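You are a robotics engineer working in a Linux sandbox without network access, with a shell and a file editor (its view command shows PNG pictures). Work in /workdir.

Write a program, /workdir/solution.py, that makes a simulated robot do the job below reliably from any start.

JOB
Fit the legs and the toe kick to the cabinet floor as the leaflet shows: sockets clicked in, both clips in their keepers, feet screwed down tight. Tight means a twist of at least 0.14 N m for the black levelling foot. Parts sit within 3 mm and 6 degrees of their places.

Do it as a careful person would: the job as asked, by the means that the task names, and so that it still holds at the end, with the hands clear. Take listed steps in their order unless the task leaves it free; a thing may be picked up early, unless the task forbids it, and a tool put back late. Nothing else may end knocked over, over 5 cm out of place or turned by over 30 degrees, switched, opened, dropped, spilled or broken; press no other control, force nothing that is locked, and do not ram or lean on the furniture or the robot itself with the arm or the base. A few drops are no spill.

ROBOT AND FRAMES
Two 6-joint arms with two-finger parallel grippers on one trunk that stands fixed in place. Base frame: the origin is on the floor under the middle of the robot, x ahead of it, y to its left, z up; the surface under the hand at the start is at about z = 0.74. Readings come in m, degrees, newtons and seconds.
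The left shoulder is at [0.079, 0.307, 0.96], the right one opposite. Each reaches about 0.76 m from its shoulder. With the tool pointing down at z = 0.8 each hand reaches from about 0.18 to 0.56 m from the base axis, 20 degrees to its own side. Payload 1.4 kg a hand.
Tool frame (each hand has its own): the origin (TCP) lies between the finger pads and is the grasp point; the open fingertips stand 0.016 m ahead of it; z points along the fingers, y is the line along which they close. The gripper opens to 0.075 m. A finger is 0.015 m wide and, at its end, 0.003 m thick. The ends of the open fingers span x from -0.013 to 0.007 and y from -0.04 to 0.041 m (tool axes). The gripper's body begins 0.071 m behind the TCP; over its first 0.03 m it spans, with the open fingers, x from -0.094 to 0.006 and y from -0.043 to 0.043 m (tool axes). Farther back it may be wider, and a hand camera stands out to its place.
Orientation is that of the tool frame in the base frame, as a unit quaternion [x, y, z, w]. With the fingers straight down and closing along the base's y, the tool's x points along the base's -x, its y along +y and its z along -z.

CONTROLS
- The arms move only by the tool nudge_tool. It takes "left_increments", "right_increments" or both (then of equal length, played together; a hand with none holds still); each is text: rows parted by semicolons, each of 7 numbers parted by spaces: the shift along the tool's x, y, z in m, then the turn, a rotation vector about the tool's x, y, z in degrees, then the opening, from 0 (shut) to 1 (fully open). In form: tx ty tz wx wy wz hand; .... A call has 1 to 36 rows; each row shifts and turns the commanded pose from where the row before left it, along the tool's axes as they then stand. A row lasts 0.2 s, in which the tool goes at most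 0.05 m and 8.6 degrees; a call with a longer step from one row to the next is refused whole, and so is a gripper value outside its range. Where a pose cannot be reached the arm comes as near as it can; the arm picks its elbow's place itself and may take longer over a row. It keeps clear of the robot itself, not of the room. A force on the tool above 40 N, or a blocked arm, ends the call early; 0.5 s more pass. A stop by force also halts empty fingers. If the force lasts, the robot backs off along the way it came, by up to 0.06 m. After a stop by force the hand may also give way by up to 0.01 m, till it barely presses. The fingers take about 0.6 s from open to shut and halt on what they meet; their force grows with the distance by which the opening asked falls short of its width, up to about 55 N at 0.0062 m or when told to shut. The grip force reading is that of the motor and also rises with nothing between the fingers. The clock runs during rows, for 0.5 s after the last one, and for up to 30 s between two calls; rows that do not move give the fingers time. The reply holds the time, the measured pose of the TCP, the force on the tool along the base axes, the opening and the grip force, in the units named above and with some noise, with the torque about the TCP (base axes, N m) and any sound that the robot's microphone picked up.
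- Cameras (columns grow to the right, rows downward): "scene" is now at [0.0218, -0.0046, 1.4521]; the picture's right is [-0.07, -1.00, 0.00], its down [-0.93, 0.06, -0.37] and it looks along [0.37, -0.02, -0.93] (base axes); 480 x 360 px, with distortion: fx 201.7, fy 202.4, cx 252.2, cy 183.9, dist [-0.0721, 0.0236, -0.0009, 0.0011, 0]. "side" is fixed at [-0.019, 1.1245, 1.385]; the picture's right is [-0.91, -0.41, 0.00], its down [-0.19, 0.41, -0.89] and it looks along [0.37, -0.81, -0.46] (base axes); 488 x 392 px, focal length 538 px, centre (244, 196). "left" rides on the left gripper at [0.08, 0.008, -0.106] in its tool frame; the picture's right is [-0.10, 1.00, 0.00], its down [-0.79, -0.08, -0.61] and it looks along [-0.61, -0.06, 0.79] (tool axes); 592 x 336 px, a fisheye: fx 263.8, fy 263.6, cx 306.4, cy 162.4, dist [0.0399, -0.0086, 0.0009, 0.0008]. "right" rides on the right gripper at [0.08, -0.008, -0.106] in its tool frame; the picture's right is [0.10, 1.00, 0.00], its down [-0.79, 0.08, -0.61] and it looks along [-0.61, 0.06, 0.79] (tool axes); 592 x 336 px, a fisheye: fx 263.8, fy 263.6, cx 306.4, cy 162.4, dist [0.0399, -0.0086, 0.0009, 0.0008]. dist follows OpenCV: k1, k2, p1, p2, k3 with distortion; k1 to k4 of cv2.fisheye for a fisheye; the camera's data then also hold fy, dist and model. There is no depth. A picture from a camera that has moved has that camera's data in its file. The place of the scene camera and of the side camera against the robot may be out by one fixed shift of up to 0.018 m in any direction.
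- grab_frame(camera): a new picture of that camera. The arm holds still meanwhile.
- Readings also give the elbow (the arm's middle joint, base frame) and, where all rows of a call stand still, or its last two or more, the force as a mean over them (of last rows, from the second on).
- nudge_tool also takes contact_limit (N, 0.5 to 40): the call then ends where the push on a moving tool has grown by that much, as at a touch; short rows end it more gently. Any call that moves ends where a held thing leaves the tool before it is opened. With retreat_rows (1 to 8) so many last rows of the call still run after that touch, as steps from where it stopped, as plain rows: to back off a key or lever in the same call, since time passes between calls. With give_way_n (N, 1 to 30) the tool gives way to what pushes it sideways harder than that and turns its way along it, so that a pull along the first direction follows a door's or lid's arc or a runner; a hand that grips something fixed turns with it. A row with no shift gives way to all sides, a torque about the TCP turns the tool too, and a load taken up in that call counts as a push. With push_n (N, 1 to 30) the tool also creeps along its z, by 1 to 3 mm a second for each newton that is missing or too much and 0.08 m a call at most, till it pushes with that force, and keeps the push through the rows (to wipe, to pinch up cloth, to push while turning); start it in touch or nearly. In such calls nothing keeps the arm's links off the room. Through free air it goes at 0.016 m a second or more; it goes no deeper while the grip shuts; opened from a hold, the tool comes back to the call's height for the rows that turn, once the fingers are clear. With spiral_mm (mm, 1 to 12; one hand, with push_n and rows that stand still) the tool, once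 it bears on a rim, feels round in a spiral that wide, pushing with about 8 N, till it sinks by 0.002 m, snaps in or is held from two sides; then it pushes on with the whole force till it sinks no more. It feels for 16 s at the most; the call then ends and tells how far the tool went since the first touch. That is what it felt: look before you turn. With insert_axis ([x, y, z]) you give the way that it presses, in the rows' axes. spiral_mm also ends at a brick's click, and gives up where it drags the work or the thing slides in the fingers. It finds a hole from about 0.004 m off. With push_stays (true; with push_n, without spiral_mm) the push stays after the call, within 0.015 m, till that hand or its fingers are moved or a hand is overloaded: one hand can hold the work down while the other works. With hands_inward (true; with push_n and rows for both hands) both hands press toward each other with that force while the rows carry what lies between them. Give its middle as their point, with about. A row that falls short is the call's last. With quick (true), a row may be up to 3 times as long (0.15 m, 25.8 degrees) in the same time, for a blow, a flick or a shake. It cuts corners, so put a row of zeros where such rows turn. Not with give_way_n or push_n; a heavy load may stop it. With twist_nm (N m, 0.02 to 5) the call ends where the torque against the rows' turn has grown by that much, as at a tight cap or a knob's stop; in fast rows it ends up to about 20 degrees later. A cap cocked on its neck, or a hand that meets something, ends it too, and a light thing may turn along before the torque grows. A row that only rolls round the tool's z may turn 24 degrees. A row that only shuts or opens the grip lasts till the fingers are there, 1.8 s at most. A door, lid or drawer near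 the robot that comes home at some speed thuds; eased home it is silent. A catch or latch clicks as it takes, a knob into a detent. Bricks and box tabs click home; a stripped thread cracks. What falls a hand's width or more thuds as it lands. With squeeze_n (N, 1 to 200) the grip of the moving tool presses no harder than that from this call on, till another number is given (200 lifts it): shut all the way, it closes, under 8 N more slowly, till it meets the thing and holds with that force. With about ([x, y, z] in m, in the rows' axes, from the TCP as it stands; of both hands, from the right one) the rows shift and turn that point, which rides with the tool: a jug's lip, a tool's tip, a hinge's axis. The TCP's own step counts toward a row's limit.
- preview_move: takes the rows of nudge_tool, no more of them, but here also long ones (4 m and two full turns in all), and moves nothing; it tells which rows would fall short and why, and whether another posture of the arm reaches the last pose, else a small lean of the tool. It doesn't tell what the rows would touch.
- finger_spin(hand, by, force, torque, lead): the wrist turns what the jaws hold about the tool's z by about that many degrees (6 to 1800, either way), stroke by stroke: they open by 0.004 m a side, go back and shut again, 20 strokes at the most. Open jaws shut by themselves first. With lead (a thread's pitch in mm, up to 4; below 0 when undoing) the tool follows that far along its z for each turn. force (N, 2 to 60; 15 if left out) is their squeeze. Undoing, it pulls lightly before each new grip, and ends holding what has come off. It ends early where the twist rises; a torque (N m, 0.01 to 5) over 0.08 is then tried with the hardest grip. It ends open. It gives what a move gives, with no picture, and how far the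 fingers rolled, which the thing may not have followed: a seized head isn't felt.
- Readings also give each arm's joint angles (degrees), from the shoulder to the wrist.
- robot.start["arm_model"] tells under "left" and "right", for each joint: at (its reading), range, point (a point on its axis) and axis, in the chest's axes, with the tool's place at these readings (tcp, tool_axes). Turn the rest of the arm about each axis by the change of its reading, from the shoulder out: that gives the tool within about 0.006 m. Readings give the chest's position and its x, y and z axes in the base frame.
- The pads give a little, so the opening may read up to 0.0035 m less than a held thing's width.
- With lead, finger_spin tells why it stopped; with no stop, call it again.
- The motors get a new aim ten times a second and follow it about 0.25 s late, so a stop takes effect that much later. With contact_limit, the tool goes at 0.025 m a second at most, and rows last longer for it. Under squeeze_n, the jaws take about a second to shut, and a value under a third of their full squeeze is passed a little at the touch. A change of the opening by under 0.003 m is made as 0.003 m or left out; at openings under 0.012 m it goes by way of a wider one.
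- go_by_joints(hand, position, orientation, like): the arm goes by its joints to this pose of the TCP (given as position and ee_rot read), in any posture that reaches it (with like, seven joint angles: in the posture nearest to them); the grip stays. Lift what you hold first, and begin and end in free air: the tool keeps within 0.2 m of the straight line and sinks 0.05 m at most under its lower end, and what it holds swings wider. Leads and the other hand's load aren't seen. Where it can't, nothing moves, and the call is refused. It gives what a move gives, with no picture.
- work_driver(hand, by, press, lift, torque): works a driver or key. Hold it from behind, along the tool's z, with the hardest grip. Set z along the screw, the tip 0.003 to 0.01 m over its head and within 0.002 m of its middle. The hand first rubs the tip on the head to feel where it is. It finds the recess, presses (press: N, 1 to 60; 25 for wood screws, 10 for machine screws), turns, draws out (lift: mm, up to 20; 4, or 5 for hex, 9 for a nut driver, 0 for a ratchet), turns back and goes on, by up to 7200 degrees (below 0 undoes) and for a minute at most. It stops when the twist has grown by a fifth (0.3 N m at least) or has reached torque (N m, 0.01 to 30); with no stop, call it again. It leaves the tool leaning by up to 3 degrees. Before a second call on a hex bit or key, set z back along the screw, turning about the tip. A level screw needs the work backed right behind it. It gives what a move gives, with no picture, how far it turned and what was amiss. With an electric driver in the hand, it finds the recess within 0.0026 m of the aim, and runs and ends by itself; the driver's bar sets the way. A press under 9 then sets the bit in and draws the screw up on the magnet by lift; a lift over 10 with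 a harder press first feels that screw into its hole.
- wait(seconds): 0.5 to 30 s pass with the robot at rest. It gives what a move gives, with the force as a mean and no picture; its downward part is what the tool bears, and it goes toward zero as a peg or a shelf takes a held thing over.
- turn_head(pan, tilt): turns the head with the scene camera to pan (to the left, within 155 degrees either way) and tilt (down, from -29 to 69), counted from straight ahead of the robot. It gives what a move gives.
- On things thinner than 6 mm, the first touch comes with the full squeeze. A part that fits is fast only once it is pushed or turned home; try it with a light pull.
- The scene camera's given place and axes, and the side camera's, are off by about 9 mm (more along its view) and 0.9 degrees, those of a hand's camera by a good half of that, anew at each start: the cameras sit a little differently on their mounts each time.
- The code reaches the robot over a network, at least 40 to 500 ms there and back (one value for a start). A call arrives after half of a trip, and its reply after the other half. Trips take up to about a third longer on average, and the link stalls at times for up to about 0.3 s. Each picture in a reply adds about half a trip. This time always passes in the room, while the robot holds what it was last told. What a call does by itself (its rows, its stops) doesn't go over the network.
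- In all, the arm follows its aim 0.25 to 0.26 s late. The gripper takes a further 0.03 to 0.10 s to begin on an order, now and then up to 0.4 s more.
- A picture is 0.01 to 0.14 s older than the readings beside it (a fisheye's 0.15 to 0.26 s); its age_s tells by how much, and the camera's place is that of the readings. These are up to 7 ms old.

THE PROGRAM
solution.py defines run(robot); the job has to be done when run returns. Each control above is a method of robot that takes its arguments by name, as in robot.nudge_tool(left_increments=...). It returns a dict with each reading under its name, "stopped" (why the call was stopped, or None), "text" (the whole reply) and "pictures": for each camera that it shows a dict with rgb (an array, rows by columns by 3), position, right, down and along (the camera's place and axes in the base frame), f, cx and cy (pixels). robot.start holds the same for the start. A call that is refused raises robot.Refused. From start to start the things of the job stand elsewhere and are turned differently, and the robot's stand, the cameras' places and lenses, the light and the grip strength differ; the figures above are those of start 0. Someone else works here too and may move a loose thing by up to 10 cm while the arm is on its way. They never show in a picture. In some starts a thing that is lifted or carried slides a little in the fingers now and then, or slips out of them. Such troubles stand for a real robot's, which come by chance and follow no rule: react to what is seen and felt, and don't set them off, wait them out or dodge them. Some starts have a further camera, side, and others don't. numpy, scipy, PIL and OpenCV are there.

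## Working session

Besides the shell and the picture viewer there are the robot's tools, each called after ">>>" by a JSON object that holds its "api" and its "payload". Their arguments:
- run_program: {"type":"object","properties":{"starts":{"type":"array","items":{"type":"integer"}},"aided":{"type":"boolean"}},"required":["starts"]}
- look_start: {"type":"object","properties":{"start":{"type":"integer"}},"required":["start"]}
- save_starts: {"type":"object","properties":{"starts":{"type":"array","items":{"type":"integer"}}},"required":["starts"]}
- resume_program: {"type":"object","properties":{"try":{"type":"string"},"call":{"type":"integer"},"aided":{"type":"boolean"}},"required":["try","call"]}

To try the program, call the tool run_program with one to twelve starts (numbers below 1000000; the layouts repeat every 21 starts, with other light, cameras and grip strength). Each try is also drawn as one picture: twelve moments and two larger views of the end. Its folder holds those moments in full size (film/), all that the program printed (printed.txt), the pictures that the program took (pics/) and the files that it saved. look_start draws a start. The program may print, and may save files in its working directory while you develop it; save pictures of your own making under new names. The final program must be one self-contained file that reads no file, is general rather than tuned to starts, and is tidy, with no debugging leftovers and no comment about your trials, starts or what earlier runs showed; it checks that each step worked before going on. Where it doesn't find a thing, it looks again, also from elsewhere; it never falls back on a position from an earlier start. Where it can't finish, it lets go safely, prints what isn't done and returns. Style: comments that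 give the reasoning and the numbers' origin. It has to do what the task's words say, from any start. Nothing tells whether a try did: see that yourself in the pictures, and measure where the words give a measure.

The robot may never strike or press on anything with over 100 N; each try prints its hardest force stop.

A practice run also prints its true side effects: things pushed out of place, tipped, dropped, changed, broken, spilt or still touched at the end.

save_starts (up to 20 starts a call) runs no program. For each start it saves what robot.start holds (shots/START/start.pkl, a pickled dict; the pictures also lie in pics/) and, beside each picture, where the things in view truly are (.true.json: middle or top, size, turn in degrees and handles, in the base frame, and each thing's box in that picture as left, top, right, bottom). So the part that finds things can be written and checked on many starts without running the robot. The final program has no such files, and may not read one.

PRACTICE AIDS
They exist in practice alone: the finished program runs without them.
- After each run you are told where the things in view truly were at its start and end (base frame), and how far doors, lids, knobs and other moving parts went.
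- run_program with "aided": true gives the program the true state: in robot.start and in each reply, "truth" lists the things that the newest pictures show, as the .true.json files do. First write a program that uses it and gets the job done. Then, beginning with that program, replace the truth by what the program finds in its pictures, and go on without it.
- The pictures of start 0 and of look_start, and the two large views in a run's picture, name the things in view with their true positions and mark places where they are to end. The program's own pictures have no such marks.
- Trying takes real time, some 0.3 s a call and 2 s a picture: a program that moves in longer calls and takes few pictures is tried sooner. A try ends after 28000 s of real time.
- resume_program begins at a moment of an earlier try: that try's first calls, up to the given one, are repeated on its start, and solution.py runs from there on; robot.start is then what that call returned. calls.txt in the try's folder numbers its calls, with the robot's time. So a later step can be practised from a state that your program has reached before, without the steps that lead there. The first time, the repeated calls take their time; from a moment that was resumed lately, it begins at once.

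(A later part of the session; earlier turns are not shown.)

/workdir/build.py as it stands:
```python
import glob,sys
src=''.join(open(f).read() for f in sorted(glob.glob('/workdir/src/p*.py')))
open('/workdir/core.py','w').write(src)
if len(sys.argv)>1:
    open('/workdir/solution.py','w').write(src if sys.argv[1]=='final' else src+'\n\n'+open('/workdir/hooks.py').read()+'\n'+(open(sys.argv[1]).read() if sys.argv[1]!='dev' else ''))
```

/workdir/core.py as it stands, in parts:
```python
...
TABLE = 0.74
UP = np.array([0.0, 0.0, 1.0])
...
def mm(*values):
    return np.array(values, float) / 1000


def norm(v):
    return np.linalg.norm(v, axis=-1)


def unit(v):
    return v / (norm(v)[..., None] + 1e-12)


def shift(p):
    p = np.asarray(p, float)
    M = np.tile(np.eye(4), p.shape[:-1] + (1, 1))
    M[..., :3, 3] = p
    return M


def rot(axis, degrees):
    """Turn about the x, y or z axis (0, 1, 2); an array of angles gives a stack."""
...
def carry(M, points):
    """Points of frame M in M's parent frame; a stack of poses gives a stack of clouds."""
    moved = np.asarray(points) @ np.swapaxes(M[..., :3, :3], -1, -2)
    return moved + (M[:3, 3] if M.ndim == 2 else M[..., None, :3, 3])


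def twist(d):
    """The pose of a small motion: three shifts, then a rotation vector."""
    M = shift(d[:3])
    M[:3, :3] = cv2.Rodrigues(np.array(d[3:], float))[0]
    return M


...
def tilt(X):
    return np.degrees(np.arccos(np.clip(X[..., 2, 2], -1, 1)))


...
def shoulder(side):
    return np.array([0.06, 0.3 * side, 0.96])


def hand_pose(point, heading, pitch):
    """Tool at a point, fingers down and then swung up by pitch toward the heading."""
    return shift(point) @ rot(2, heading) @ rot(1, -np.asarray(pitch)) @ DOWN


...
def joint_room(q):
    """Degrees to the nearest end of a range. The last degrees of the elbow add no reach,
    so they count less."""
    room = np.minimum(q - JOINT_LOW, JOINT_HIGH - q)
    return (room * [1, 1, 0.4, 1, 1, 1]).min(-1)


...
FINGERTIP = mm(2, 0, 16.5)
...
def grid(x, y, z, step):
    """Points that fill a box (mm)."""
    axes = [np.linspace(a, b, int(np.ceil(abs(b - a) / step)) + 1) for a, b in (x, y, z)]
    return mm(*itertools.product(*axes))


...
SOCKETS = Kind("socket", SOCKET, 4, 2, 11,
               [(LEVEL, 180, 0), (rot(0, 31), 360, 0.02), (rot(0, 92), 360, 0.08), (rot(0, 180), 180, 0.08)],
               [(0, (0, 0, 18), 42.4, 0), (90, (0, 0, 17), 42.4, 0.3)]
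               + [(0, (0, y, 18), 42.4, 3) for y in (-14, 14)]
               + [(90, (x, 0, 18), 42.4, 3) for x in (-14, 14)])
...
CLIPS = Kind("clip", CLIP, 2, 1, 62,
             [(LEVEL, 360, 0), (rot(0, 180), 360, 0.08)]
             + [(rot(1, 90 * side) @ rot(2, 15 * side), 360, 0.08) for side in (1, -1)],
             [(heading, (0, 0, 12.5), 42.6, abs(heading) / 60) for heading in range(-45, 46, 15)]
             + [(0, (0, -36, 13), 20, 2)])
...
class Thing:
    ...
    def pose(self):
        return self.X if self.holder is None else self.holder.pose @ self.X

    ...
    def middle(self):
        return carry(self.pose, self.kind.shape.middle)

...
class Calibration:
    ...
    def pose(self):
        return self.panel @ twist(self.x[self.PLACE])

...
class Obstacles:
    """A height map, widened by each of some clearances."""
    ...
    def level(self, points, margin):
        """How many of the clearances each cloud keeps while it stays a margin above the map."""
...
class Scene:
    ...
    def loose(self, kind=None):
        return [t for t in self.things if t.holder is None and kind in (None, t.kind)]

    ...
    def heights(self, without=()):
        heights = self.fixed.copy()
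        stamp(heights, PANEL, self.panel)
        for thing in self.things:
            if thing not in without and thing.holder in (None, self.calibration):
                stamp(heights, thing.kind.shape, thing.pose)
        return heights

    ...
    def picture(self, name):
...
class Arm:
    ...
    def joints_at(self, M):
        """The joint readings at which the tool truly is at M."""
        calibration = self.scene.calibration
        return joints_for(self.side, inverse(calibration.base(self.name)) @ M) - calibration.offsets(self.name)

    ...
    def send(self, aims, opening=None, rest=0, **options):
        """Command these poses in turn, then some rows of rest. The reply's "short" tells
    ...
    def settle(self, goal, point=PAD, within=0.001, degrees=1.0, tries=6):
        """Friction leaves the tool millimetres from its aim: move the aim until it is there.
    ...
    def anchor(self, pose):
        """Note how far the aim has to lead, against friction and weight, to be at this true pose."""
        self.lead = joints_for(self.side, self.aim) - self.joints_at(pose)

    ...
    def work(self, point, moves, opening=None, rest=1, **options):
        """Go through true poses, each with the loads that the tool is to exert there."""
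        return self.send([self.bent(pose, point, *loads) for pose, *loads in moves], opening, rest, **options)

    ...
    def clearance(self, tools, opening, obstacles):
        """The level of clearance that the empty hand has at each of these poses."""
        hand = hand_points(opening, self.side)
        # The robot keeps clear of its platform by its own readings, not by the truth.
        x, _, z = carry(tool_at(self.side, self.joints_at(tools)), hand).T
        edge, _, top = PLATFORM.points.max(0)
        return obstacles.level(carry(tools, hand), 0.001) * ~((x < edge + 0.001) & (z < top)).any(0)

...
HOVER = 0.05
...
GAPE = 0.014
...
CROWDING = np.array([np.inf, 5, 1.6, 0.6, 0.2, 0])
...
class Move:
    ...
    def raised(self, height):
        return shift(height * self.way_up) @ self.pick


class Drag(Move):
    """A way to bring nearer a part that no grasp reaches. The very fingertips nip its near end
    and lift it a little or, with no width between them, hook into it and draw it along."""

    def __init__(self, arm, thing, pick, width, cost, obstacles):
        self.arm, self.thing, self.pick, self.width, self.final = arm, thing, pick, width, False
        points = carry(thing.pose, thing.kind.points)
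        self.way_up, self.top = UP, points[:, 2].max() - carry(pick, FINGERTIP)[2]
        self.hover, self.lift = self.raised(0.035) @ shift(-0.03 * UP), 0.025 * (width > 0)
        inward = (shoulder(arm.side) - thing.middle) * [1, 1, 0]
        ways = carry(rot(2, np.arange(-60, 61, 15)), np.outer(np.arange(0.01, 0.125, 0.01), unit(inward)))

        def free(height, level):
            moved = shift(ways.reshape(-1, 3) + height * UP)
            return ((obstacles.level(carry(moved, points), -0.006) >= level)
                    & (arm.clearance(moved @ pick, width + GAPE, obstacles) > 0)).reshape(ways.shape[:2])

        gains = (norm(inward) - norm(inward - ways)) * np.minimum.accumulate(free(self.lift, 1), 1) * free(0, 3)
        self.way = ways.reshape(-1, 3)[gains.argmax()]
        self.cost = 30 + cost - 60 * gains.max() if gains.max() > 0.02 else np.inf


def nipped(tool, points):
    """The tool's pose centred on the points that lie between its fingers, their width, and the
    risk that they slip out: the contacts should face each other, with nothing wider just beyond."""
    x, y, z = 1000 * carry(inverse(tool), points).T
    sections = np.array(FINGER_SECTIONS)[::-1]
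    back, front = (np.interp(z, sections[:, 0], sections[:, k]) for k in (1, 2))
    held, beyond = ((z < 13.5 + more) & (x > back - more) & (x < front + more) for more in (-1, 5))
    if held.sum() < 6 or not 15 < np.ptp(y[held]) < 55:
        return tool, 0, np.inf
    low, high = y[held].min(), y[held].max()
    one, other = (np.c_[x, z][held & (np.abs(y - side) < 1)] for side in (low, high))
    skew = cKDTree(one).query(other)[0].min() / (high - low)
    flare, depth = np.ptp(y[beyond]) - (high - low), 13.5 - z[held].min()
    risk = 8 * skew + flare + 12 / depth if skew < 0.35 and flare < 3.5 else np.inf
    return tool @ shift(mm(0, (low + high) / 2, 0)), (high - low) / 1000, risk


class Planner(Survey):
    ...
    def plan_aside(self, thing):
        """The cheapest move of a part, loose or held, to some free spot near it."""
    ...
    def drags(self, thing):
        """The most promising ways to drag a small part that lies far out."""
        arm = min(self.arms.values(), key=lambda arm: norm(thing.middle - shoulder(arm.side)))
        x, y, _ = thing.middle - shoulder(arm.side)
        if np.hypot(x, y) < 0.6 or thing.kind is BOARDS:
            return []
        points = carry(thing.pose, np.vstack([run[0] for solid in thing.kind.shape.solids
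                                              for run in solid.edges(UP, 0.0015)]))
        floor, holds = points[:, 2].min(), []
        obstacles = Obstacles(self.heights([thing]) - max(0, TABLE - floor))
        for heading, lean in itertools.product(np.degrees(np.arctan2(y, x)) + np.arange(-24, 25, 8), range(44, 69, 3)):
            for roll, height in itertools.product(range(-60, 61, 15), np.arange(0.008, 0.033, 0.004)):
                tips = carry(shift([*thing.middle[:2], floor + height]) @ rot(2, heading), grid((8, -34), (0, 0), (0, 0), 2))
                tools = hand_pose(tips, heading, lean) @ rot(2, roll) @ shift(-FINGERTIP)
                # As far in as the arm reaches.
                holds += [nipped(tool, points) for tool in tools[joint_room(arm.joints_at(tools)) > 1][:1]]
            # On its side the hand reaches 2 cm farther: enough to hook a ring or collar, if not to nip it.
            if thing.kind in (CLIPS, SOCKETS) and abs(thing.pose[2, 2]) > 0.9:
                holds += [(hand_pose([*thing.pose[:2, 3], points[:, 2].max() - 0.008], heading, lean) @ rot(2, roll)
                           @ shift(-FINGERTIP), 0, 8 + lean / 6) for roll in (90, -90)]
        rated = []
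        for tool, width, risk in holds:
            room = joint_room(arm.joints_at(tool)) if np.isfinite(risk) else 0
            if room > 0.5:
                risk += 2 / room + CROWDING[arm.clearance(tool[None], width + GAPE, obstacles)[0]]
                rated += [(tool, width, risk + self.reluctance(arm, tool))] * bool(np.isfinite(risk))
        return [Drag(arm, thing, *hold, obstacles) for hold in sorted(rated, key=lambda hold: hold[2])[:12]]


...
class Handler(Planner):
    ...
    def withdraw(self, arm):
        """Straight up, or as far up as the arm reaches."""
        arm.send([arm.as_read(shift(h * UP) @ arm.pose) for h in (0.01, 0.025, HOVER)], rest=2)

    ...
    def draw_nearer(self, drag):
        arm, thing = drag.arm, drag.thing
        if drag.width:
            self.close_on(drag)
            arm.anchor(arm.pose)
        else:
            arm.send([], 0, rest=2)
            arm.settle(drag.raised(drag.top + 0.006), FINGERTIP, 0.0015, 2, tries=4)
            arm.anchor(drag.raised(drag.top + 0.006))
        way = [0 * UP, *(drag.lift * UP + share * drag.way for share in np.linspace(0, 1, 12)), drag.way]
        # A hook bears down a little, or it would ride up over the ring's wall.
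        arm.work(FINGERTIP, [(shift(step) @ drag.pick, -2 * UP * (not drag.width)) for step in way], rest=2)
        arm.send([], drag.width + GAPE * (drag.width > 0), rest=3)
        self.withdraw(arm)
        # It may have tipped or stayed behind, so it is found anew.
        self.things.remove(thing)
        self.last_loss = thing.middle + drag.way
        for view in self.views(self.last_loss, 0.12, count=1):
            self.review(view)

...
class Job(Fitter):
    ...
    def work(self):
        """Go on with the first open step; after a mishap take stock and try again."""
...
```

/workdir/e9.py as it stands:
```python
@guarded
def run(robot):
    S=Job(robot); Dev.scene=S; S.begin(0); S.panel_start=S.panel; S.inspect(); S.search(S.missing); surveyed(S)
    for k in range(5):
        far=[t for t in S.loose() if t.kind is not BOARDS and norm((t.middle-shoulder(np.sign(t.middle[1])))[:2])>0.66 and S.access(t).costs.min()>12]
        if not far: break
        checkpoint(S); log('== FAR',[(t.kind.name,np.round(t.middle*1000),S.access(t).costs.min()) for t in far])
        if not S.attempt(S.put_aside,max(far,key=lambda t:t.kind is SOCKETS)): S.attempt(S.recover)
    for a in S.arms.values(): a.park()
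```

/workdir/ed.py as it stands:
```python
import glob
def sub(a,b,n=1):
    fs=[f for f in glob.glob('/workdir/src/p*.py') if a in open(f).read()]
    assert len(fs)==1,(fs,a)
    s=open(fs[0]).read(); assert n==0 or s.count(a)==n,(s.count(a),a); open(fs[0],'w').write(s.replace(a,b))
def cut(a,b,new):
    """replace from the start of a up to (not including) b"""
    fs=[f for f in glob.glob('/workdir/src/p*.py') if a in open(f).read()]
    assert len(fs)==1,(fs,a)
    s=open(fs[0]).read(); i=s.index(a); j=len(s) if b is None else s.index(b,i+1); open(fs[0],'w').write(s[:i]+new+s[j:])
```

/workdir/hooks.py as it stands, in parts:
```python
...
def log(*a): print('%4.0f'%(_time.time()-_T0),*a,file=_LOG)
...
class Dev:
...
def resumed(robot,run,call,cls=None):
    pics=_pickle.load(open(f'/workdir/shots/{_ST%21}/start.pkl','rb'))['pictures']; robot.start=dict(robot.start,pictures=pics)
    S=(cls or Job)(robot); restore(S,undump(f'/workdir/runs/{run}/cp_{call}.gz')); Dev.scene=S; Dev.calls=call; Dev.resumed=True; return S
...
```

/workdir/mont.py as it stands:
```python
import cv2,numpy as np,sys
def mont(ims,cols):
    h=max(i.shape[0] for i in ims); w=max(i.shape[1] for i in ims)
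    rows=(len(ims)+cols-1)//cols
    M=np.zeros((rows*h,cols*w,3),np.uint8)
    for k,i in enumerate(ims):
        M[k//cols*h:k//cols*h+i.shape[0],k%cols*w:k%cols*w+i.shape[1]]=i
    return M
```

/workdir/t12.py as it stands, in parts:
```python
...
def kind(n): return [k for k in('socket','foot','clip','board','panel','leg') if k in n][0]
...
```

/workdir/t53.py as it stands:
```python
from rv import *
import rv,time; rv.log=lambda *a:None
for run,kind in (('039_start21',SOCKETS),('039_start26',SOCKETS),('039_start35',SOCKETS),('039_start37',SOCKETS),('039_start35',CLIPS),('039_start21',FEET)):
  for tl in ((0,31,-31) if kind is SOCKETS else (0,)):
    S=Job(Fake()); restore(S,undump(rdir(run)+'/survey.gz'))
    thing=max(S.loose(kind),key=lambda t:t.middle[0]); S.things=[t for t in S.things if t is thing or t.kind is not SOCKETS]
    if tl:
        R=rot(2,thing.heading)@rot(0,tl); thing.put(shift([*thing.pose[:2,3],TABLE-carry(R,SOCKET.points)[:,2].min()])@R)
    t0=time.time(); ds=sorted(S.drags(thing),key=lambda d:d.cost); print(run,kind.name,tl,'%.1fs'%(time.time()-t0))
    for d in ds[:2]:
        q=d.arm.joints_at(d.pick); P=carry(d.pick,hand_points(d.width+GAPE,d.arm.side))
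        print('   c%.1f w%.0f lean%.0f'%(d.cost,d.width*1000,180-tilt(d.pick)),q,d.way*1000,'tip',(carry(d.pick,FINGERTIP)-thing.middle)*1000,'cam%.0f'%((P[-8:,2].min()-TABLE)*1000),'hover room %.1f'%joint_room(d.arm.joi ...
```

```bash
cd /workdir; cat > ed11.py <<'EOF'
from ed import *
cut("class Drag(Move):","def nipped(",'''class Drag(Move):
    """A way to bring nearer a part that no grasp reaches. The shut fingertips hook into it and
    draw it along or, with a width between them, nip its near end and lift it a little."""

    def __init__(self, arm, thing, pick, width, cost, obstacles):
        self.arm, self.thing, self.pick, self.width, self.final = arm, thing, pick, width, False
        points = carry(thing.pose, thing.kind.points)
        self.way_up, self.top = UP, points[:, 2].max() - carry(pick, FINGERTIP)[2]
        self.hover, lift = self.raised(0.035) @ shift(-0.03 * UP), 0.025 * (width > 0)
        inward = (shoulder(arm.side) - thing.middle) * [1, 1, 0]
        ways = carry(rot(2, np.arange(-60, 61, 15)), np.outer(np.arange(0.01, 0.125, 0.01), unit(inward)))

        def room(height):
            moved = shift(ways.reshape(-1, 3) + height * UP)
            return np.minimum(obstacles.level(carry(moved, points), -0.006),
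                              arm.clearance(moved @ pick, 1.3 * width, obstacles)).reshape(ways.shape[:2])

        on_the_way = np.minimum.accumulate(room(lift), 1)
        gains = (norm(inward) - norm(inward - ways)) / (1 + CROWDING[on_the_way] / 4 + CROWDING[room(0)] / 2)
        self.way = ways.reshape(-1, 3)[gains.argmax()]
        self.cost = 30 + cost - 60 * gains.max() if gains.max() > 0.015 else np.inf
        # A hooked part tips as far as the fingers lean, so these straighten up as the reach allows.
        axis = unit(np.cross(pick[:3, 2], -UP)) * np.radians(180 - tilt(pick)) * (width == 0)
        for straight in (0.7, 0.6, 0.5, 0.4, 0.3, 0.2, 0):
            tip = carry(pick, FINGERTIP)
            self.track = np.array([shift(tip + s * self.way) @ twist(np.r_[0, 0, 0, s * straight * axis]) @ shift(-tip) @ pick
                                   for s in np.linspace(0, 1, 14)])
            if joint_room(arm.joints_at(shift(HOVER * UP) @ self.track[-1])) > 3:
                break
        self.track = [pick, *(shift(lift * UP) @ self.track), self.track[-1]]


''')
cut("        floor, holds = points[:, 2].min(), []","        rated = []",'''        floor, holds = points[:, 2].min(), []
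        obstacles = Obstacles(self.heights([thing]) - max(0, TABLE - floor))
        # A nip that fails shoots the part farther out, so whatever has an open mouth is hooked.
        mouths = carry(thing.pose, mm((0, 0, 0), (0, 0, 21)) if thing.kind is CLIPS else mm((0, 0, 22)))
        hooked = thing.kind in (SOCKETS, CLIPS) and (tilt(thing.pose) < 45 or len(mouths) > 1 and tilt(thing.pose) > 135)
        for heading, lean in itertools.product(np.degrees(np.arctan2(y, x)) + np.arange(-24, 25, 8), range(41, 69, 3)):
            if hooked:
                # On its side the hand reaches 2 cm farther.
                holds += [(hand_pose(mouths[mouths[:, 2].argmax()] - 0.008 * UP, heading, lean) @ rot(2, roll)
                           @ shift(-FINGERTIP), 0, lean / 6) for roll in (90, -90)]
                continue
            for roll, height in itertools.product(range(-60, 61, 15), np.arange(0.008, 0.033, 0.004)):
                tips = carry(shift([*thing.middle[:2], floor + height]) @ rot(2, heading), grid((8, -34), (0, 0), (0, 0), 2))
                tools = hand_pose(tips, heading, lean) @ rot(2, roll) @ shift(-FINGERTIP)
                # As far in as the arm reaches.
                holds += [nipped(tool, points) for tool in tools[joint_room(arm.joints_at(tools)) > 1][:1]]
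''')
cut("        way = [0 * UP, *(drag.lift","        arm.send([], drag.width + GAPE * (",'''        # A hook bears down a little, or it would ride up over the part's wall.
        arm.work(FINGERTIP, [(pose, -1.5 * UP * (not drag.width)) for pose in drag.track], rest=2)
        # Should the part stay where it is, the next try will be another.
        arm.mishaps.append(drag.pick)
''')
EOF
python3 ed11.py; python3 build.py; python3 lint.py 130; python3 t53.py; python3 build.py e9.py
```

```text
unbound []
unused []
no such attr []
long [] lines 2663
039_start21 socket 0 0.1s
   c35.3 w0 lean56 [-3.3 85.3 35.9  8.6 12.9 96.9] [-83.5  55.    0. ] tip [ 0.4 -0.2  8.5] cam84 hover room 13.2
   c35.3 w0 lean56 [  -3.7   85.3   35.8    8.8  -13.1 -101. ] [-83.5  55.    0. ] tip [ 0.4 -0.2  8.5] cam71 hover room 13.2
039_start21 socket 31 0.1s
   c35.7 w0 lean56 [-2.2 86.8 32.9  9.8 12.3 96.4] [-100.4   65.7    0. ] tip [2.6 8.1 6.1] cam82 hover room 12.7
   c35.7 w0 lean56 [  -2.7   86.9   32.7   10.3  -13.8 -101.5] [-100.4   65.7    0. ] tip [2.6 8.1 6.1] cam69 hover room 12.6
039_start21 socket -31 0.1s
   c36.0 w0 lean53 [-4.1 86.4 31.3 15.1 13.  98. ] [-56.9  19.1   0. ] tip [-2.6 -8.1  6.1] cam87 hover room 11.8
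   c36.0 w0 lean53 [  -4.9   86.4   31.3   15.1  -11.9 -101.1] [-56.9  19.1   0. ] tip [-2.6 -8.1  6.1] cam75 hover room 11.9
039_start26 socket 0 0.1s
   c34.2 w0 lean59 [ 5.4 86.2 36.2  3.1 12.3 96. ] [-98.2 -69.    0. ] tip [0.2 0.1 8.5] cam79 hover room 13.8
   c34.2 w0 lean59 [   5.2   86.2   36.2    3.2  -14.9 -100.7] [-98.2 -69.    0. ] tip [0.2 0.1 8.5] cam65 hover room 13.8
039_start26 socket 31 0.1s
   c34.3 w0 lean59 [   4.1   87.8   33.4    4.3  -14.2 -100.2] [-98.4 -68.6   0. ] tip [ 2.4 -8.1  6.1] cam63 hover room 13.3
   c34.5 w0 lean59 [  1.9  89.4  30.3   5.   -5.5 -94.8] [-98.4 -68.6   0. ] tip [ 2.4 -8.1  6.1] cam63 hover room 13.0
039_start26 socket -31 0.1s
   c34.7 w0 lean56 [ 6.5 87.3 31.9  9.3 11.1 96.2] [-97.9 -69.4   0. ] tip [-2.4  8.1  6.1] cam82 hover room 12.5
   c34.7 w0 lean56 [   6.    87.3   31.7    9.7  -14.9 -101.8] [-97.9 -69.4   0. ] tip [-2.4  8.1  6.1] cam69 hover room 12.4
039_start35 socket 0 0.1s
   c35.2 w0 lean53 [10.9 85.  33.  10.7 12.  95.3] [-68.8 -13.    0. ] tip [0.1 0.  8.5] cam89 hover room 12.1
   c35.2 w0 lean53 [  10.1   85.1   32.9   10.8  -12.8 -103.8] [-68.8 -13.    0. ] tip [0.1 0.  8.5] cam76 hover room 12.1
039_start35 socket 31 0.2s
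   c35.6 w0 lean53 [ 9.9 83.9 35.7  9.3 12.6 95.8] [-68.8 -12.7   0. ] tip [-0.2 -8.5  6.1] cam87 hover room 12.7
   c35.6 w0 lean53 [   9.1   84.    35.7    9.1  -12.2 -103.3] [-68.8 -12.7   0. ] tip [-0.2 -8.5  6.1] cam75 hover room 12.8
039_start35 socket -31 0.1s
   c35.6 w0 lean56 [11.8 84.2 37.8  3.7 11.9 94.2] [-63.  -30.6   0. ] tip [0.2 8.5 6.1] cam82 hover room 13.7
   c35.7 w0 lean56 [  11.3   84.2   37.7    4.   -14.1 -103.8] [-63.  -30.6   0. ] tip [0.2 8.5 6.1] cam69 hover room 13.7
039_start37 socket 0 0.1s
   c30.2 w0 lean41 [ -10.5   81.2   32.1   30.1  -13.3 -100.7] [-118.    21.6    0. ] tip [-0.2  0.2  8.5] cam99 hover room 9.4
   c30.2 w0 lean41 [ -8.3  81.3  32.   30.    6.1 102. ] [-118.    21.6    0. ] tip [-0.2  0.2  8.5] cam110 hover room 9.4
039_start37 socket 31 0.2s
   c30.8 w0 lean44 [ -9.   83.2  31.   26.2   7.1 101.9] [-118.    21.9    0. ] tip [ 6.6 -5.3  6.1] cam101 hover room 10.0
   c30.8 w0 lean44 [ -10.8   83.2   31.    26.2  -13.7 -100. ] [-118.    21.9    0. ] tip [ 6.6 -5.3  6.1] cam90 hover room 10.0
039_start37 socket -31 0.2s
   c30.2 w0 lean41 [ -10.    76.5   42.6   24.3  -13.5 -101. ] [-119.6   -9.9    0. ] tip [-6.6  5.3  6.1] cam95 hover room 12.2
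   c30.2 w0 lean41 [ -7.8  76.6  42.6  24.1   5.9 101.7] [-119.6   -9.9    0. ] tip [-6.6  5.3  6.1] cam106 hover room 12.2
039_start35 clip 0 0.1s
   cinf w0 lean56 [ 8.2 87.5 34.2  2.3  3.5 93.4] [-5.8  8.2  0. ] tip [-10.3   3.1   3. ] cam56 hover room 13.4
   cinf w0 lean53 [ 6.2 89.1 28.  10.7 11.3 99.8] [-5.8  8.2  0. ] tip [-10.3   3.1   3. ] cam62 hover room 11.6
039_start21 foot 0 2.1s
   c27.0 w47 lean53 [-17.7  79.3  39.6  11.8 -15.4 -14.5] [-45.2 100.3   0. ] tip [ 6.4 -4.8 -3.7] cam10 hover room 12.8
   c27.5 w47 lean53 [-20.7  75.6  45.5   8.   -0.3  -2.7] [-75.9  92.9   0. ] tip [ 7.5 -2.8  4.3] cam18 hover room 14.6
```

```bash
cd /workdir; sed -i 's/np.arange(-24, 25, 8), range(41, 69, 3))/np.arange(-24, 25, 8), range(32, 69, 3))/' src/p8_plan.py; python3 build.py e9.py
```

```text
(no output)
```

>>> {"api": "run_program", "payload": {"starts": [47,77,98,56], "aided": true}}

```text
start 47: the program ran to its end; ended at 150 s after 57 calls; force stops 0; side effects: none; picture: runs/042_start47/film.png
truly, at the start (base frame, m): cabinet floor panel middle [0.514, 0.037, 0.749], turned -91.0 degrees; grey cabinet leg middle [0.317, 0.207, 0.779], turned 151.0 degrees; grey cabinet leg middle [0.517, 0.341, 0.779], turned -138.0 degrees; grey cabinet leg middle [0.666, -0.434, 0.779], turned -156.0 degrees; grey cabinet leg middle [0.348, -0.379, 0.779], turned -131.0 degrees; blue toe kick clip middle [0.628, 0.34, 0.75], turned 174.0 degrees; blue toe kick clip middle [0.439, -0.329, 0.75], turned -101.0 degrees; brown toe kick board middle [0.308, -0.136, 0.782], turned 96.0 degrees; black leg socket middle [0.689, -0.145, 0.756], turned 125.0 degrees; black levelling foot middle [0.338, 0.321, 0.755], turned 39.0 degrees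; black leg socket middle [0.712, -0.312, 0.756], turned -3.0 degrees; black levelling foot middle [0.619, 0.535, 0.755], turned 108.0 degrees; black leg socket middle [0.56, -0.235, 0.759], turned -90.0 degrees; black levelling foot middle [0.565, 0.462, 0.757], turned -22.0 degrees; black leg socket middle [0.793, -0.238, 0.756], turned 17.0 degrees; black levelling foot middle [0.42, 0.323, 0.755], turned -64.0 degrees
truly, at the end (base frame, m): cabinet floor panel middle [0.514, 0.037, 0.749], turned -91.0 degrees; grey cabinet leg middle [0.317, 0.207, 0.779], turned 151.0 degrees; grey cabinet leg middle [0.517, 0.341, 0.779], turned -138.0 degrees; grey cabinet leg middle [0.666, -0.434, 0.779], turned -156.0 degrees; grey cabinet leg middle [0.348, -0.379, 0.779], turned -131.0 degrees; blue toe kick clip middle [0.628, 0.34, 0.75], turned 174.0 degrees; blue toe kick clip middle [0.439, -0.329, 0.75], turned -101.0 degrees; brown toe kick board middle [0.308, -0.136, 0.782], turned 96.0 degrees; black leg socket middle [0.689, -0.145, 0.756], turned 125.0 degrees; black levelling foot middle [0.338, 0.321, 0.755], turned 39.0 degrees; black leg socket middle [0.712, -0.313, 0.757], turned -3.0 degrees; black levelling foot middle [0.619, 0.535, 0.755], turned 108.0 degrees; black leg socket middle [0.56, -0.235, 0.759], turned -90.0 degrees; black levelling foot middle [0.565, 0.462, 0.757], turned -22.0 degrees; black leg socket middle [0.716, -0.253, 0.756], turned 41.0 degrees; black levelling foot middle [0.42, 0.323, 0.755], turned -64.0 degrees

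start 77: the program ran to its end; ended at 332 s after 122 calls; force stops 0; side effects: none; picture: runs/042_start77/film.png
truly, at the start (base frame, m): cabinet floor panel middle [0.525, 0.102, 0.749], turned 85.0 degrees; grey cabinet leg middle [0.599, 0.424, 0.779], turned -3.0 degrees; grey cabinet leg middle [0.626, 0.346, 0.779], turned -67.0 degrees; grey cabinet leg middle [0.312, -0.148, 0.779], turned 110.0 degrees; grey cabinet leg middle [0.49, -0.349, 0.779], turned 51.0 degrees; blue toe kick clip middle [0.804, 0.373, 0.75], turned 98.0 degrees; blue toe kick clip middle [0.697, -0.261, 0.75], turned 129.0 degrees; brown toe kick board middle [0.319, 0.113, 0.782], turned -84.0 degrees; black leg socket middle [0.406, -0.33, 0.756], turned -36.0 degrees; black levelling foot middle [0.387, 0.352, 0.755], turned 163.0 degrees; black leg socket middle [0.781, -0.167, 0.756], turned -1.0 degrees; black levelling foot middle [0.557, 0.572, 0.755], turned 68.0 degrees; black leg socket middle [0.556, -0.393, 0.756], turned 94.0 degrees; black levelling foot middle [0.532, 0.367, 0.755], turned -141.0 degrees; black leg socket middle [0.595, -0.258, 0.758], turned 94.0 degrees; black levelling foot middle [0.406, 0.578, 0.755], turned 65.0 degrees
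truly, at the end (base frame, m): cabinet floor panel middle [0.525, 0.102, 0.749], turned 85.0 degrees; grey cabinet leg middle [0.597, 0.425, 0.779], turned -3.0 degrees; grey cabinet leg middle [0.626, 0.346, 0.779], turned -67.0 degrees; grey cabinet leg middle [0.312, -0.148, 0.779], turned 110.0 degrees; grey cabinet leg middle [0.49, -0.349, 0.779], turned 51.0 degrees; blue toe kick clip middle [0.779, 0.433, 0.75], turned 82.0 degrees; blue toe kick clip middle [0.697, -0.261, 0.75], turned 129.0 degrees; brown toe kick board middle [0.319, 0.113, 0.782], turned -84.0 degrees; black leg socket middle [0.406, -0.33, 0.756], turned -36.0 degrees; black levelling foot middle [0.387, 0.352, 0.755], turned 163.0 degrees; black leg socket middle [0.724, -0.176, 0.756], turned 7.0 degrees; black levelling foot middle [0.557, 0.572, 0.755], turned 68.0 degrees; black leg socket middle [0.556, -0.393, 0.756], turned 94.0 degrees; black levelling foot middle [0.532, 0.367, 0.755], turned -141.0 degrees; black leg socket middle [0.595, -0.258, 0.758], turned 94.0 degrees; black levelling foot middle [0.406, 0.578, 0.755], turned 65.0 degrees
Setback: the fingers closed to 0.000 m on the clip.
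Setback: the fingers closed to 0.000 m on the clip.

start 98: the program ran to its end; ended at 281 s after 106 calls; force stops 0; side effects: none; picture: runs/042_start98/film.png
truly, at the start (base frame, m): cabinet floor panel middle [0.525, 0.102, 0.749], turned 85.0 degrees; grey cabinet leg middle [0.599, 0.424, 0.779], turned -3.0 degrees; grey cabinet leg middle [0.626, 0.346, 0.779], turned -67.0 degrees; grey cabinet leg middle [0.312, -0.148, 0.779], turned 110.0 degrees; grey cabinet leg middle [0.49, -0.349, 0.779], turned 51.0 degrees; blue toe kick clip middle [0.804, 0.373, 0.75], turned 98.0 degrees; blue toe kick clip middle [0.697, -0.261, 0.75], turned 129.0 degrees; brown toe kick board middle [0.319, 0.113, 0.782], turned -84.0 degrees; black leg socket middle [0.406, -0.33, 0.756], turned -36.0 degrees; black levelling foot middle [0.387, 0.352, 0.755], turned 163.0 degrees; black leg socket middle [0.781, -0.167, 0.756], turned -1.0 degrees; black levelling foot middle [0.557, 0.572, 0.755], turned 68.0 degrees; black leg socket middle [0.556, -0.393, 0.756], turned 94.0 degrees; black levelling foot middle [0.532, 0.367, 0.755], turned -141.0 degrees; black leg socket middle [0.595, -0.258, 0.758], turned 94.0 degrees; black levelling foot middle [0.406, 0.578, 0.755], turned 65.0 degrees
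truly, at the end (base frame, m): cabinet floor panel middle [0.525, 0.102, 0.749], turned 85.0 degrees; grey cabinet leg middle [0.596, 0.426, 0.779], turned -4.0 degrees; grey cabinet leg middle [0.626, 0.346, 0.779], turned -67.0 degrees; grey cabinet leg middle [0.312, -0.148, 0.779], turned 110.0 degrees; grey cabinet leg middle [0.49, -0.349, 0.779], turned 51.0 degrees; blue toe kick clip middle [0.658, 0.526, 0.758], turned -105.0 degrees; blue toe kick clip middle [0.697, -0.261, 0.75], turned 129.0 degrees; brown toe kick board middle [0.319, 0.113, 0.782], turned -84.0 degrees; black leg socket middle [0.406, -0.33, 0.756], turned -36.0 degrees; black levelling foot middle [0.387, 0.352, 0.755], turned 163.0 degrees; black leg socket middle [0.722, -0.177, 0.756], turned 8.0 degrees; black levelling foot middle [0.557, 0.572, 0.755], turned 68.0 degrees; black leg socket middle [0.556, -0.393, 0.756], turned 94.0 degrees; black levelling foot middle [0.532, 0.367, 0.755], turned -141.0 degrees; black leg socket middle [0.595, -0.258, 0.758], turned 94.0 degrees; black levelling foot middle [0.406, 0.578, 0.755], turned 65.0 degrees

start 56: the program ran to its end; ended at 153 s after 64 calls; force stops 0; side effects: none; picture: runs/042_start56/film.png
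truly, at the start (base frame, m): cabinet floor panel middle [0.525, 0.102, 0.749], turned 85.0 degrees; grey cabinet leg middle [0.599, 0.424, 0.779], turned -3.0 degrees; grey cabinet leg middle [0.626, 0.346, 0.779], turned -67.0 degrees; grey cabinet leg middle [0.312, -0.148, 0.779], turned 110.0 degrees; grey cabinet leg middle [0.491, -0.349, 0.779], turned 51.0 degrees; blue toe kick clip middle [0.804, 0.373, 0.75], turned 98.0 degrees; blue toe kick clip middle [0.698, -0.261, 0.75], turned 129.0 degrees; brown toe kick board middle [0.319, 0.113, 0.782], turned -84.0 degrees; black leg socket middle [0.406, -0.33, 0.756], turned -36.0 degrees; black levelling foot middle [0.386, 0.352, 0.755], turned 163.0 degrees; black leg socket middle [0.781, -0.167, 0.756], turned -1.0 degrees; black levelling foot middle [0.557, 0.572, 0.755], turned 68.0 degrees; black leg socket middle [0.557, -0.393, 0.756], turned 94.0 degrees; black levelling foot middle [0.532, 0.367, 0.755], turned -141.0 degrees; black leg socket middle [0.596, -0.258, 0.758], turned 94.0 degrees; black levelling foot middle [0.406, 0.578, 0.755], turned 65.0 degrees
truly, at the end (base frame, m): cabinet floor panel middle [0.525, 0.102, 0.749], turned 85.0 degrees; grey cabinet leg middle [0.599, 0.424, 0.779], turned -3.0 degrees; grey cabinet leg middle [0.626, 0.346, 0.779], turned -67.0 degrees; grey cabinet leg middle [0.312, -0.148, 0.779], turned 110.0 degrees; grey cabinet leg middle [0.491, -0.349, 0.779], turned 51.0 degrees; blue toe kick clip middle [0.804, 0.373, 0.75], turned 98.0 degrees; blue toe kick clip middle [0.698, -0.261, 0.75], turned 129.0 degrees; brown toe kick board middle [0.319, 0.113, 0.782], turned -84.0 degrees; black leg socket middle [0.406, -0.33, 0.756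], turned -36.0 degrees; black levelling foot middle [0.386, 0.352, 0.755], turned 163.0 degrees; black leg socket middle [0.721, -0.176, 0.756], turned 8.0 degrees; black levelling foot middle [0.557, 0.572, 0.755], turned 68.0 degrees; black leg socket middle [0.557, -0.393, 0.756], turned 94.0 degrees; black levelling foot middle [0.532, 0.367, 0.755], turned -141.0 degrees; black leg socket middle [0.596, -0.258, 0.758], turned 94.0 degrees; black levelling foot middle [0.406, 0.578, 0.755], turned 65.0 degrees
Setback: there is no way to put the clip aside.
Setback: there is no way to put the clip aside.
Setback: there is no way to put the clip aside.
Setback: there is no way to put the clip aside.
```

```bash
cd /workdir; for r in runs/042*; do echo == $r; sed -n '/== survey/,$p' $r/log.txt | grep -vE "CHECK|== survey|learn|settle|picture" | sed 's/  */ /g; s/\[ /[/g; s/ \]/]/g' | cut -c1-150 | head -30; done
```

```text
== runs/042_start47
 70 == FAR [('socket', array([788., -236., 756.]), np.float64(inf))]
 70 plan DRAG socket [788 -236 756] right c35.9 w0 lean56 [5.4 86.8 32. 9.8 11.9 96.7] [-78.8 13.9 0.] 0.5s
 77 add socket [4 2 -1] y1 t1/0 d0.15
 79 add socket [3 3 -1] y0 t0/0 d0.21
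 80 plan DRAG socket [796 -235 755] right c37.4 w0 lean62 [7.4 89. 32.9 2.5 -24.2 -105.4] [-89.7 -7.9 0.] 0.8s
 86 see True q0.73 s0.73 n206 c0.86 [-0.2 0.6 1.] [-0.4 0. -0.8] socket [2 3 0] y-0 t0/0 d0.20
 86 plan DRAG socket [795 -235 756] right c36.4 w0 lean62 [7.5 88.5 33.5 2.3 -24.3 -105.4] [-89.6 -7.9 0.] 0.5s
 86 == draw_nearer call 47
 91 >> work 51 F [0.4 0.8 2.3] T [-0.09, -0.06, 0.05] w0.0
 94 see True q0.69 s0.68 n141 c0.88 [-2.9 -0.3 0.8] [1.6 -0. -0.] socket [1 2 -1] y1 t2/3 d0.26
 95 add socket [0 2 0] y0 t0/0 d0.25
 96 add socket [0 3 -1] y-0 t31/31 d0.25
 97 add leg [4 -1 -3] y-3 t1/0 d0.29
 97 == done draw_nearer [513.1 37.3 757.7] [-0. 0. -90.4] panel err [-0.9 0.3 -0.3] 0.6
== runs/042_start56
 81 == FAR [('socket', array([781., -165., 755.]), np.float64(inf)), ('clip', array([809., 364., 745.]), np.float64(inf))]
 82 plan DRAG socket [781 -165 755] right c35.7 w0 lean53 [10.9 85.2 33.1 11.2 11.6 95.1] [-68.8 -12.9 0.] 0.5s
 89 see True q0.69 s0.69 n195 c0.89 [1.2 0. 2.2] [0.5 -0.8 0.4] socket [1 2 2] y-0 t1/0 d0.21
 90 add clip [1 1 -1] y-0 t1/0 d0.17
 91 plan DRAG socket [782 -165 758] right c35.8 w0 lean53 [10.9 85.3 32.1 11.7 11.7 95.1] [-68.8 -12.8 0.] 0.5s
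 91 == draw_nearer call 50
 94 >> work 54 F [5.4 1.1 1.2] T [0.06, -0.03, 0.0] w0.0
 98 see True q0.77 s0.77 n122 c0.99 [1.4 2.2 0.4] [0.1 -0.1 -0.] clip [-2 1 0] y-0 t0/0 d0.22
 99 add socket [0 0 -1] y-1 t31/31 d0.25
 99 == done draw_nearer [525.5 102.8 757.8] [0. -0. 85.1] panel err [0.5 0.8 -0.2] 0.1
 100 == FAR [('clip', array([809., 364., 745.]), np.float64(inf))]
 100 !! TROUBLE there is no way to put the clip aside call 59 pic 16 attempt put_aside approach plan plan_aside cheapest
 105 == FAR [('clip', array([809., 364., 745.]), np.float64(inf))]
 105 !! TROUBLE there is no way to put the clip aside call 61 pic 17 attempt put_aside approach plan plan_aside cheapest
 107 == FAR [('clip', array([809., 364., 745.]), np.float64(inf))]
 108 !! TROUBLE there is no way to put the clip aside call 62 pic 18 attempt put_aside approach plan plan_aside cheapest
 110 == FAR [('clip', array([809., 364., 745.]), np.float64(inf))]
 110 !! TROUBLE there is no way to put the clip aside call 63 pic 19 attempt put_aside approach plan plan_aside cheapest
== runs/042_start77
 85 == FAR [('socket', array([783., -167., 755.]), np.float64(inf)), ('clip', array([806., 365., 749.]), np.float64(inf))]
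 85 plan DRAG socket [783 -167 755] right c35.2 w0 lean53 [11. 85.5 32.3 11.3 11.6 94.8] [-68.9 -12.6 0.] 0.6s
 94 add socket [3 -2 0] y-0 t1/0 d0.19
 94 plan DRAG socket [784 -169 756] right c35.3 w0 lean53 [10.9 85.6 31.9 11.5 11.6 94.8] [-68.9 -12.5 0.] 0.5s
 94 == draw_nearer call 50
 99 >> work 54 F [5.6 1.1 1.9] T [0.07, -0.02, -0.02] w0.0
 104 add clip [2 -2 -1] y0 t0/0 d0.22
 105 add socket [1 -2 -1] y-1 t31/31 d0.24
 106 == done draw_nearer [526.5 99.6 757.4] [-0. -0. 85.2] panel err [1.5 -2.4 -0.6] 0.2
 106 == FAR [('clip', array([806., 365., 749.]), np.float64(inf))]
 107 plan DRAG clip [806 365 749] left c38.8 w0 lean53 [8.2 88.6 28.5 9.8 4.1 93.9] [-40.2 57.3 0.] 0.8s
 113 see True q0.59 s0.58 n113 c0.90 [1.1 2.8 0.5] [0.5 0.3 5.1] clip [0 -5 -1] y-18 t1/0 d0.20
 114 plan DRAG clip [804 368 749] left c38.5 w0 lean53 [8.4 87. 31.9 8.2 4.1 94.] [-30.7 25.6 0.] 0.9s
 114 == draw_nearer call 63
 119 >> work 67 F [7.4 0.4 -0.3] T [0.01, 0.22, 0.05] w0.0
 124 add clip [0 -5 -1] y4 t91/90 d0.30
 125 == done draw_nearer [526.5 99.8 757.4] [-0. -0. 85.2] panel err [1.5 -2.2 -0.6] 0.2
 125 == FAR [('clip', array([790., 429., 757.]), np.float64(inf))]
 127 plan DRAG clip [790 429 757] left c31.5 w41 lean59 [6.6 85.4 31.5 3.9 3. -42.3] [-41. 28.7 0.] 2.3s
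 131 see True q0.79 s0.79 n184 c0.82 [1.2 0.6 -1.] [0.2 -0.4 -0.2] clip [1 -6 -2] y3 t91/90 d0.20
 134 plan DRAG clip [791 428 756] left c32.4 w41 lean62 [9.1 85.2 33. -0.2 -6.2 -32.4] [-51.4 61.3 0.] 2.4s
 134 == draw_nearer call 75
 141 >> work 82 F [-6. -1.2 2.1] T [-0.02, 0.06, 0.04] w39.7
 146 add clip [2 -1 -1] y2 t91/90 d0.24
 147 == done draw_nearer [526.5 99.8 757.4] [-0. -0. 85.2] panel err [1.5 -2.2 -0.6] 0.2
 147 == FAR [('clip', array([738., 491., 757.]), np.float64(inf))]
 150 plan DRAG clip [738 491 757] left c28.9 w41 lean47 [14.9 80.1 32.5 20.4 -5.1 -33.8] [-104.7 58.7 0.] 2.8s
 154 see True q0.81 s0.80 n178 c0.86 [1.2 4.7 -1.3] [0.6 0. -0.3] clip [3 -6 -1] y2 t91/90 d0.20
 157 plan DRAG clip [739 486 757] left c29.6 w42 lean47 [13.1 81.4 30.6 20.9 1.7 -27.5] [-104.3 59.4 0.] 2.7s
 157 == draw_nearer call 90
== runs/042_start98
 90 == FAR [('socket', array([781., -163., 755.]), np.float64(inf)), ('clip', array([807., 365., 747.]), np.float64(inf))]
 90 plan DRAG socket [781 -163 755] right c35.6 w0 lean53 [10.8 84.4 34.5 10.1 11.8 95.3] [-68.8 -13.1 0.] 0.6s
 98 add clip [2 4 -2] y-0 t1/0 d0.16
 99 add socket [2 6 -1] y0 t1/0 d0.20
 99 plan DRAG socket [783 -161 755] right c35.2 w0 lean53 [10.9 85.4 32.4 11.1 11.9 95.3] [-68.7 -13.2 0.] 0.5s
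 99 == draw_nearer call 53
 104 >> work 57 F [6.1 0.9 1.2] T [0.03, -0.03, -0.02] w0.0
 108 see True q0.77 s0.76 n127 c0.99 [-0.2 2.5 1.8] [-0.2 0. -0.] clip [0 2 0] y-0 t0/0 d0.22
 109 add socket [0 2 -1] y-0 t31/31 d0.24
 109 == done draw_nearer [525.7 103.7 757.6] [-0. -0. 85.2] panel err [0.7 1.7 -0.4] 0.2
 109 == FAR [('clip', array([807., 365., 747.]), np.float64(inf))]
 110 plan DRAG clip [807 365 747] left c39.3 w0 lean56 [8. 87.6 33.8 2.4 3.9 93.5] [-34.4 49.2 0.] 0.8s
 117 see False q0.49 s0.47 n112 c0.78 [0. 0. 0.] [0. 0. 0.] clip [3 -8 -3] y148 t179/0 d0.25
 118 add clip [1 3 -2] y-0 t0/0 d0.18
 119 plan DRAG clip [805 376 748] left c38.8 w0 lean53 [8.4 87.9 30.2 8.9 4.2 93.9] [-31. 25.2 0.] 0.9s
 119 == draw_nearer call 66
 123 >> work 70 F [6.5 -0.2 -1.] T [-0.02, -0.01, 0.06] w0.0
 128 add clip [3 0 1] y3 t91/90 d0.28
 128 == done draw_nearer [525.7 103.7 757.6] [-0. -0. 85.2] panel err [0.7 1.7 -0.4] 0.2
 128 == FAR [('clip', array([786., 437., 759.]), np.float64(inf))]
 131 plan DRAG clip [786 437 759] left c30.9 w42 lean59 [6.8 85.1 32.4 3.5 3.1 -42.4] [-41.3 28.2 0.] 2.3s
 135 see True q0.77 s0.76 n183 c0.81 [1.1 -1.8 1.2] [0.1 -0.2 -0.3] clip [2 1 0] y2 t90/90 d0.18
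 137 plan DRAG clip [785 438 758] left c32.6 w40 lean59 [8.6 82.8 37.2 1.1 -5.2 -47.4] [-39.9 2.9 0.] 2.3s
 137 == draw_nearer call 78
 146 >> work 87 F [-5.9 -1.2 4.] T [-0.02, 0.06, 0.03] w40.3
 151 add clip [3 4 -1] y2 t90/90 d0.22
 152 == done draw_nearer [525.7 103.7 757.6] [-0. -0. 85.2] panel err [0.7 1.7 -0.4] 0.2
 152 == FAR [('clip', array([745., 444., 757.]), np.float64(inf))]
 154 plan DRAG clip [745 444 757] left c33.9 w41 lean44 [8.6 80.9 31. 24.1 2.1 -42.] [-80.1 89.4 0.] 2.5s
 158 see True q0.85 s0.84 n196 c0.94 [1.4 4.6 -0.8] [0.8 -0.1 0.1] clip [2 -1 -1] y2 t90/90 d0.19
```

```bash
cd /workdir; cat > e9.py <<'EOF'
@guarded
def run(robot):
    S=resumed(robot,'042_start98',66); clip=max(S.loose(CLIPS),key=lambda t:t.middle[0]); drag=S.plan_aside(clip); arm=drag.arm
    def pic(tag):
        S.picture(arm.name); u=min(Dev.truth,key=lambda u:norm(u['centre']-clip.middle)); log('>>',tag,Dev.pics,(carry(arm.pose,FINGERTIP)-clip.pose[:3,3])*1000,arm.force,u['name'],u['centre'],u['yaw'],u['tilt'])
    arm.send([], 0, rest=2)
    arm.settle(drag.raised(drag.top + 0.006), FINGERTIP, 0.0015, 2, tries=4)
    arm.anchor(drag.raised(drag.top + 0.006)); pic('above')
    arm.work(FINGERTIP,[(drag.pick,0*UP)],rest=2); pic('in')
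    for k in (0,3,6,9,12,15):
        arm.work(FINGERTIP,[(p,-1.5*UP) for p in drag.track[max(k-2,0):k+1]],rest=2); pic(k)
    S.withdraw(arm); pic('up')
EOF
python3 build.py e9.py
```

```text
(no output)
```

>>> {"api": "resume_program", "payload": {"try": "042_start98", "call": 66, "aided": true}}

```text
start 98: the program ran to its end; ended at 224 s after 29 calls; force stops 0; side effects: none; picture: runs/043_start98/film.png
truly, at the start (base frame, m): cabinet floor panel middle [0.525, 0.102, 0.749], turned 85.0 degrees; grey cabinet leg middle [0.599, 0.424, 0.779], turned -3.0 degrees; grey cabinet leg middle [0.626, 0.346, 0.779], turned -67.0 degrees; grey cabinet leg middle [0.312, -0.148, 0.779], turned 110.0 degrees; grey cabinet leg middle [0.49, -0.349, 0.779], turned 51.0 degrees; blue toe kick clip middle [0.804, 0.373, 0.75], turned 98.0 degrees; blue toe kick clip middle [0.697, -0.261, 0.75], turned 129.0 degrees; brown toe kick board middle [0.319, 0.113, 0.782], turned -84.0 degrees; black leg socket middle [0.406, -0.33, 0.756], turned -36.0 degrees; black levelling foot middle [0.387, 0.352, 0.755], turned 163.0 degrees; black leg socket middle [0.781, -0.167, 0.756], turned -1.0 degrees; black levelling foot middle [0.557, 0.572, 0.755], turned 68.0 degrees; black leg socket middle [0.556, -0.393, 0.756], turned 94.0 degrees; black levelling foot middle [0.532, 0.367, 0.755], turned -141.0 degrees; black leg socket middle [0.595, -0.258, 0.758], turned 94.0 degrees; black levelling foot middle [0.406, 0.578, 0.755], turned 65.0 degrees
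truly, at the end (base frame, m): cabinet floor panel middle [0.525, 0.102, 0.749], turned 85.0 degrees; grey cabinet leg middle [0.597, 0.425, 0.779], turned -4.0 degrees; grey cabinet leg middle [0.626, 0.346, 0.779], turned -67.0 degrees; grey cabinet leg middle [0.312, -0.148, 0.779], turned 110.0 degrees; grey cabinet leg middle [0.49, -0.349, 0.779], turned 51.0 degrees; blue toe kick clip middle [0.782, 0.434, 0.758], turned -103.0 degrees; blue toe kick clip middle [0.697, -0.261, 0.75], turned 129.0 degrees; brown toe kick board middle [0.319, 0.113, 0.782], turned -84.0 degrees; black leg socket middle [0.406, -0.33, 0.756], turned -36.0 degrees; black levelling foot middle [0.387, 0.352, 0.755], turned 163.0 degrees; black leg socket middle [0.722, -0.177, 0.756], turned 8.0 degrees; black levelling foot middle [0.557, 0.572, 0.755], turned 68.0 degrees; black leg socket middle [0.556, -0.393, 0.756], turned 94.0 degrees; black levelling foot middle [0.532, 0.367, 0.755], turned -141.0 degrees; black leg socket middle [0.595, -0.258, 0.758], turned 94.0 degrees; black levelling foot middle [0.406, 0.578, 0.755], turned 65.0 degrees
```

```bash
cd /workdir; r=$(ls runs | sort | tail -1); echo $r; grep -E ">> [^ ]|plan|Trace|Error" runs/$r/log.txt | cut -c1-200; RAW=2 S=0.8 C=3 python3 rv.py $r 1 2 3 4 5 6 7 8 9 >/dev/null
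```

```text
043_start98
  60 plan DRAG clip [805 376 748] left c38.7 w0 lean53 [ 8.4 87.9 30.2  8.9  4.2 93.9] [-31.   25.2   0. ] 0.8s
  64 >> above 1 [-1.  -0.1 25.4] [ 0.7 -0.1  1.4] blue toe kick clip [0.804, 0.373, 0.75] 98.0 0
  67 >> in 2 [ 2.3  0.3 17.8] [-5.5 -0.6  4.2] blue toe kick clip [0.807, 0.373, 0.75] 98.0 0
  71 >> 0 3 [ 3.8  0.7 17.9] [4.6 0.  2.9] blue toe kick clip [0.809, 0.374, 0.75] 98.0 0
  75 >> 3 4 [ 0.3  4.5 18.1] [6.2 0.2 2.6] blue toe kick clip [0.806, 0.374, 0.75] 98.0 1
  78 >> 6 5 [-8.8 11.5 15.5] [3.1 1.9 1.9] blue toe kick clip [0.796, 0.382, 0.766] 91.0 41
  81 >> 9 6 [-20.7  14.4   6.4] [1.6 0.  0. ] blue toe kick clip [0.773, 0.395, 0.768] 78.0 90
  84 >> 12 7 [-28.5  18.7   5.7] [-2.7 -0.9  1. ] blue toe kick clip [0.772, 0.395, 0.768] 76.0 90
  86 >> 15 8 [-34.9  23.8   2.6] [ 5.2  0.5 -1.3] blue toe kick clip [0.782, 0.434, 0.758] -103.0 90
  88 >> up 9 [-33.5  24.2  51.4] [ 4.8  0.4 -1.8] blue toe kick clip [0.782, 0.434, 0.758] -103.0 90
```

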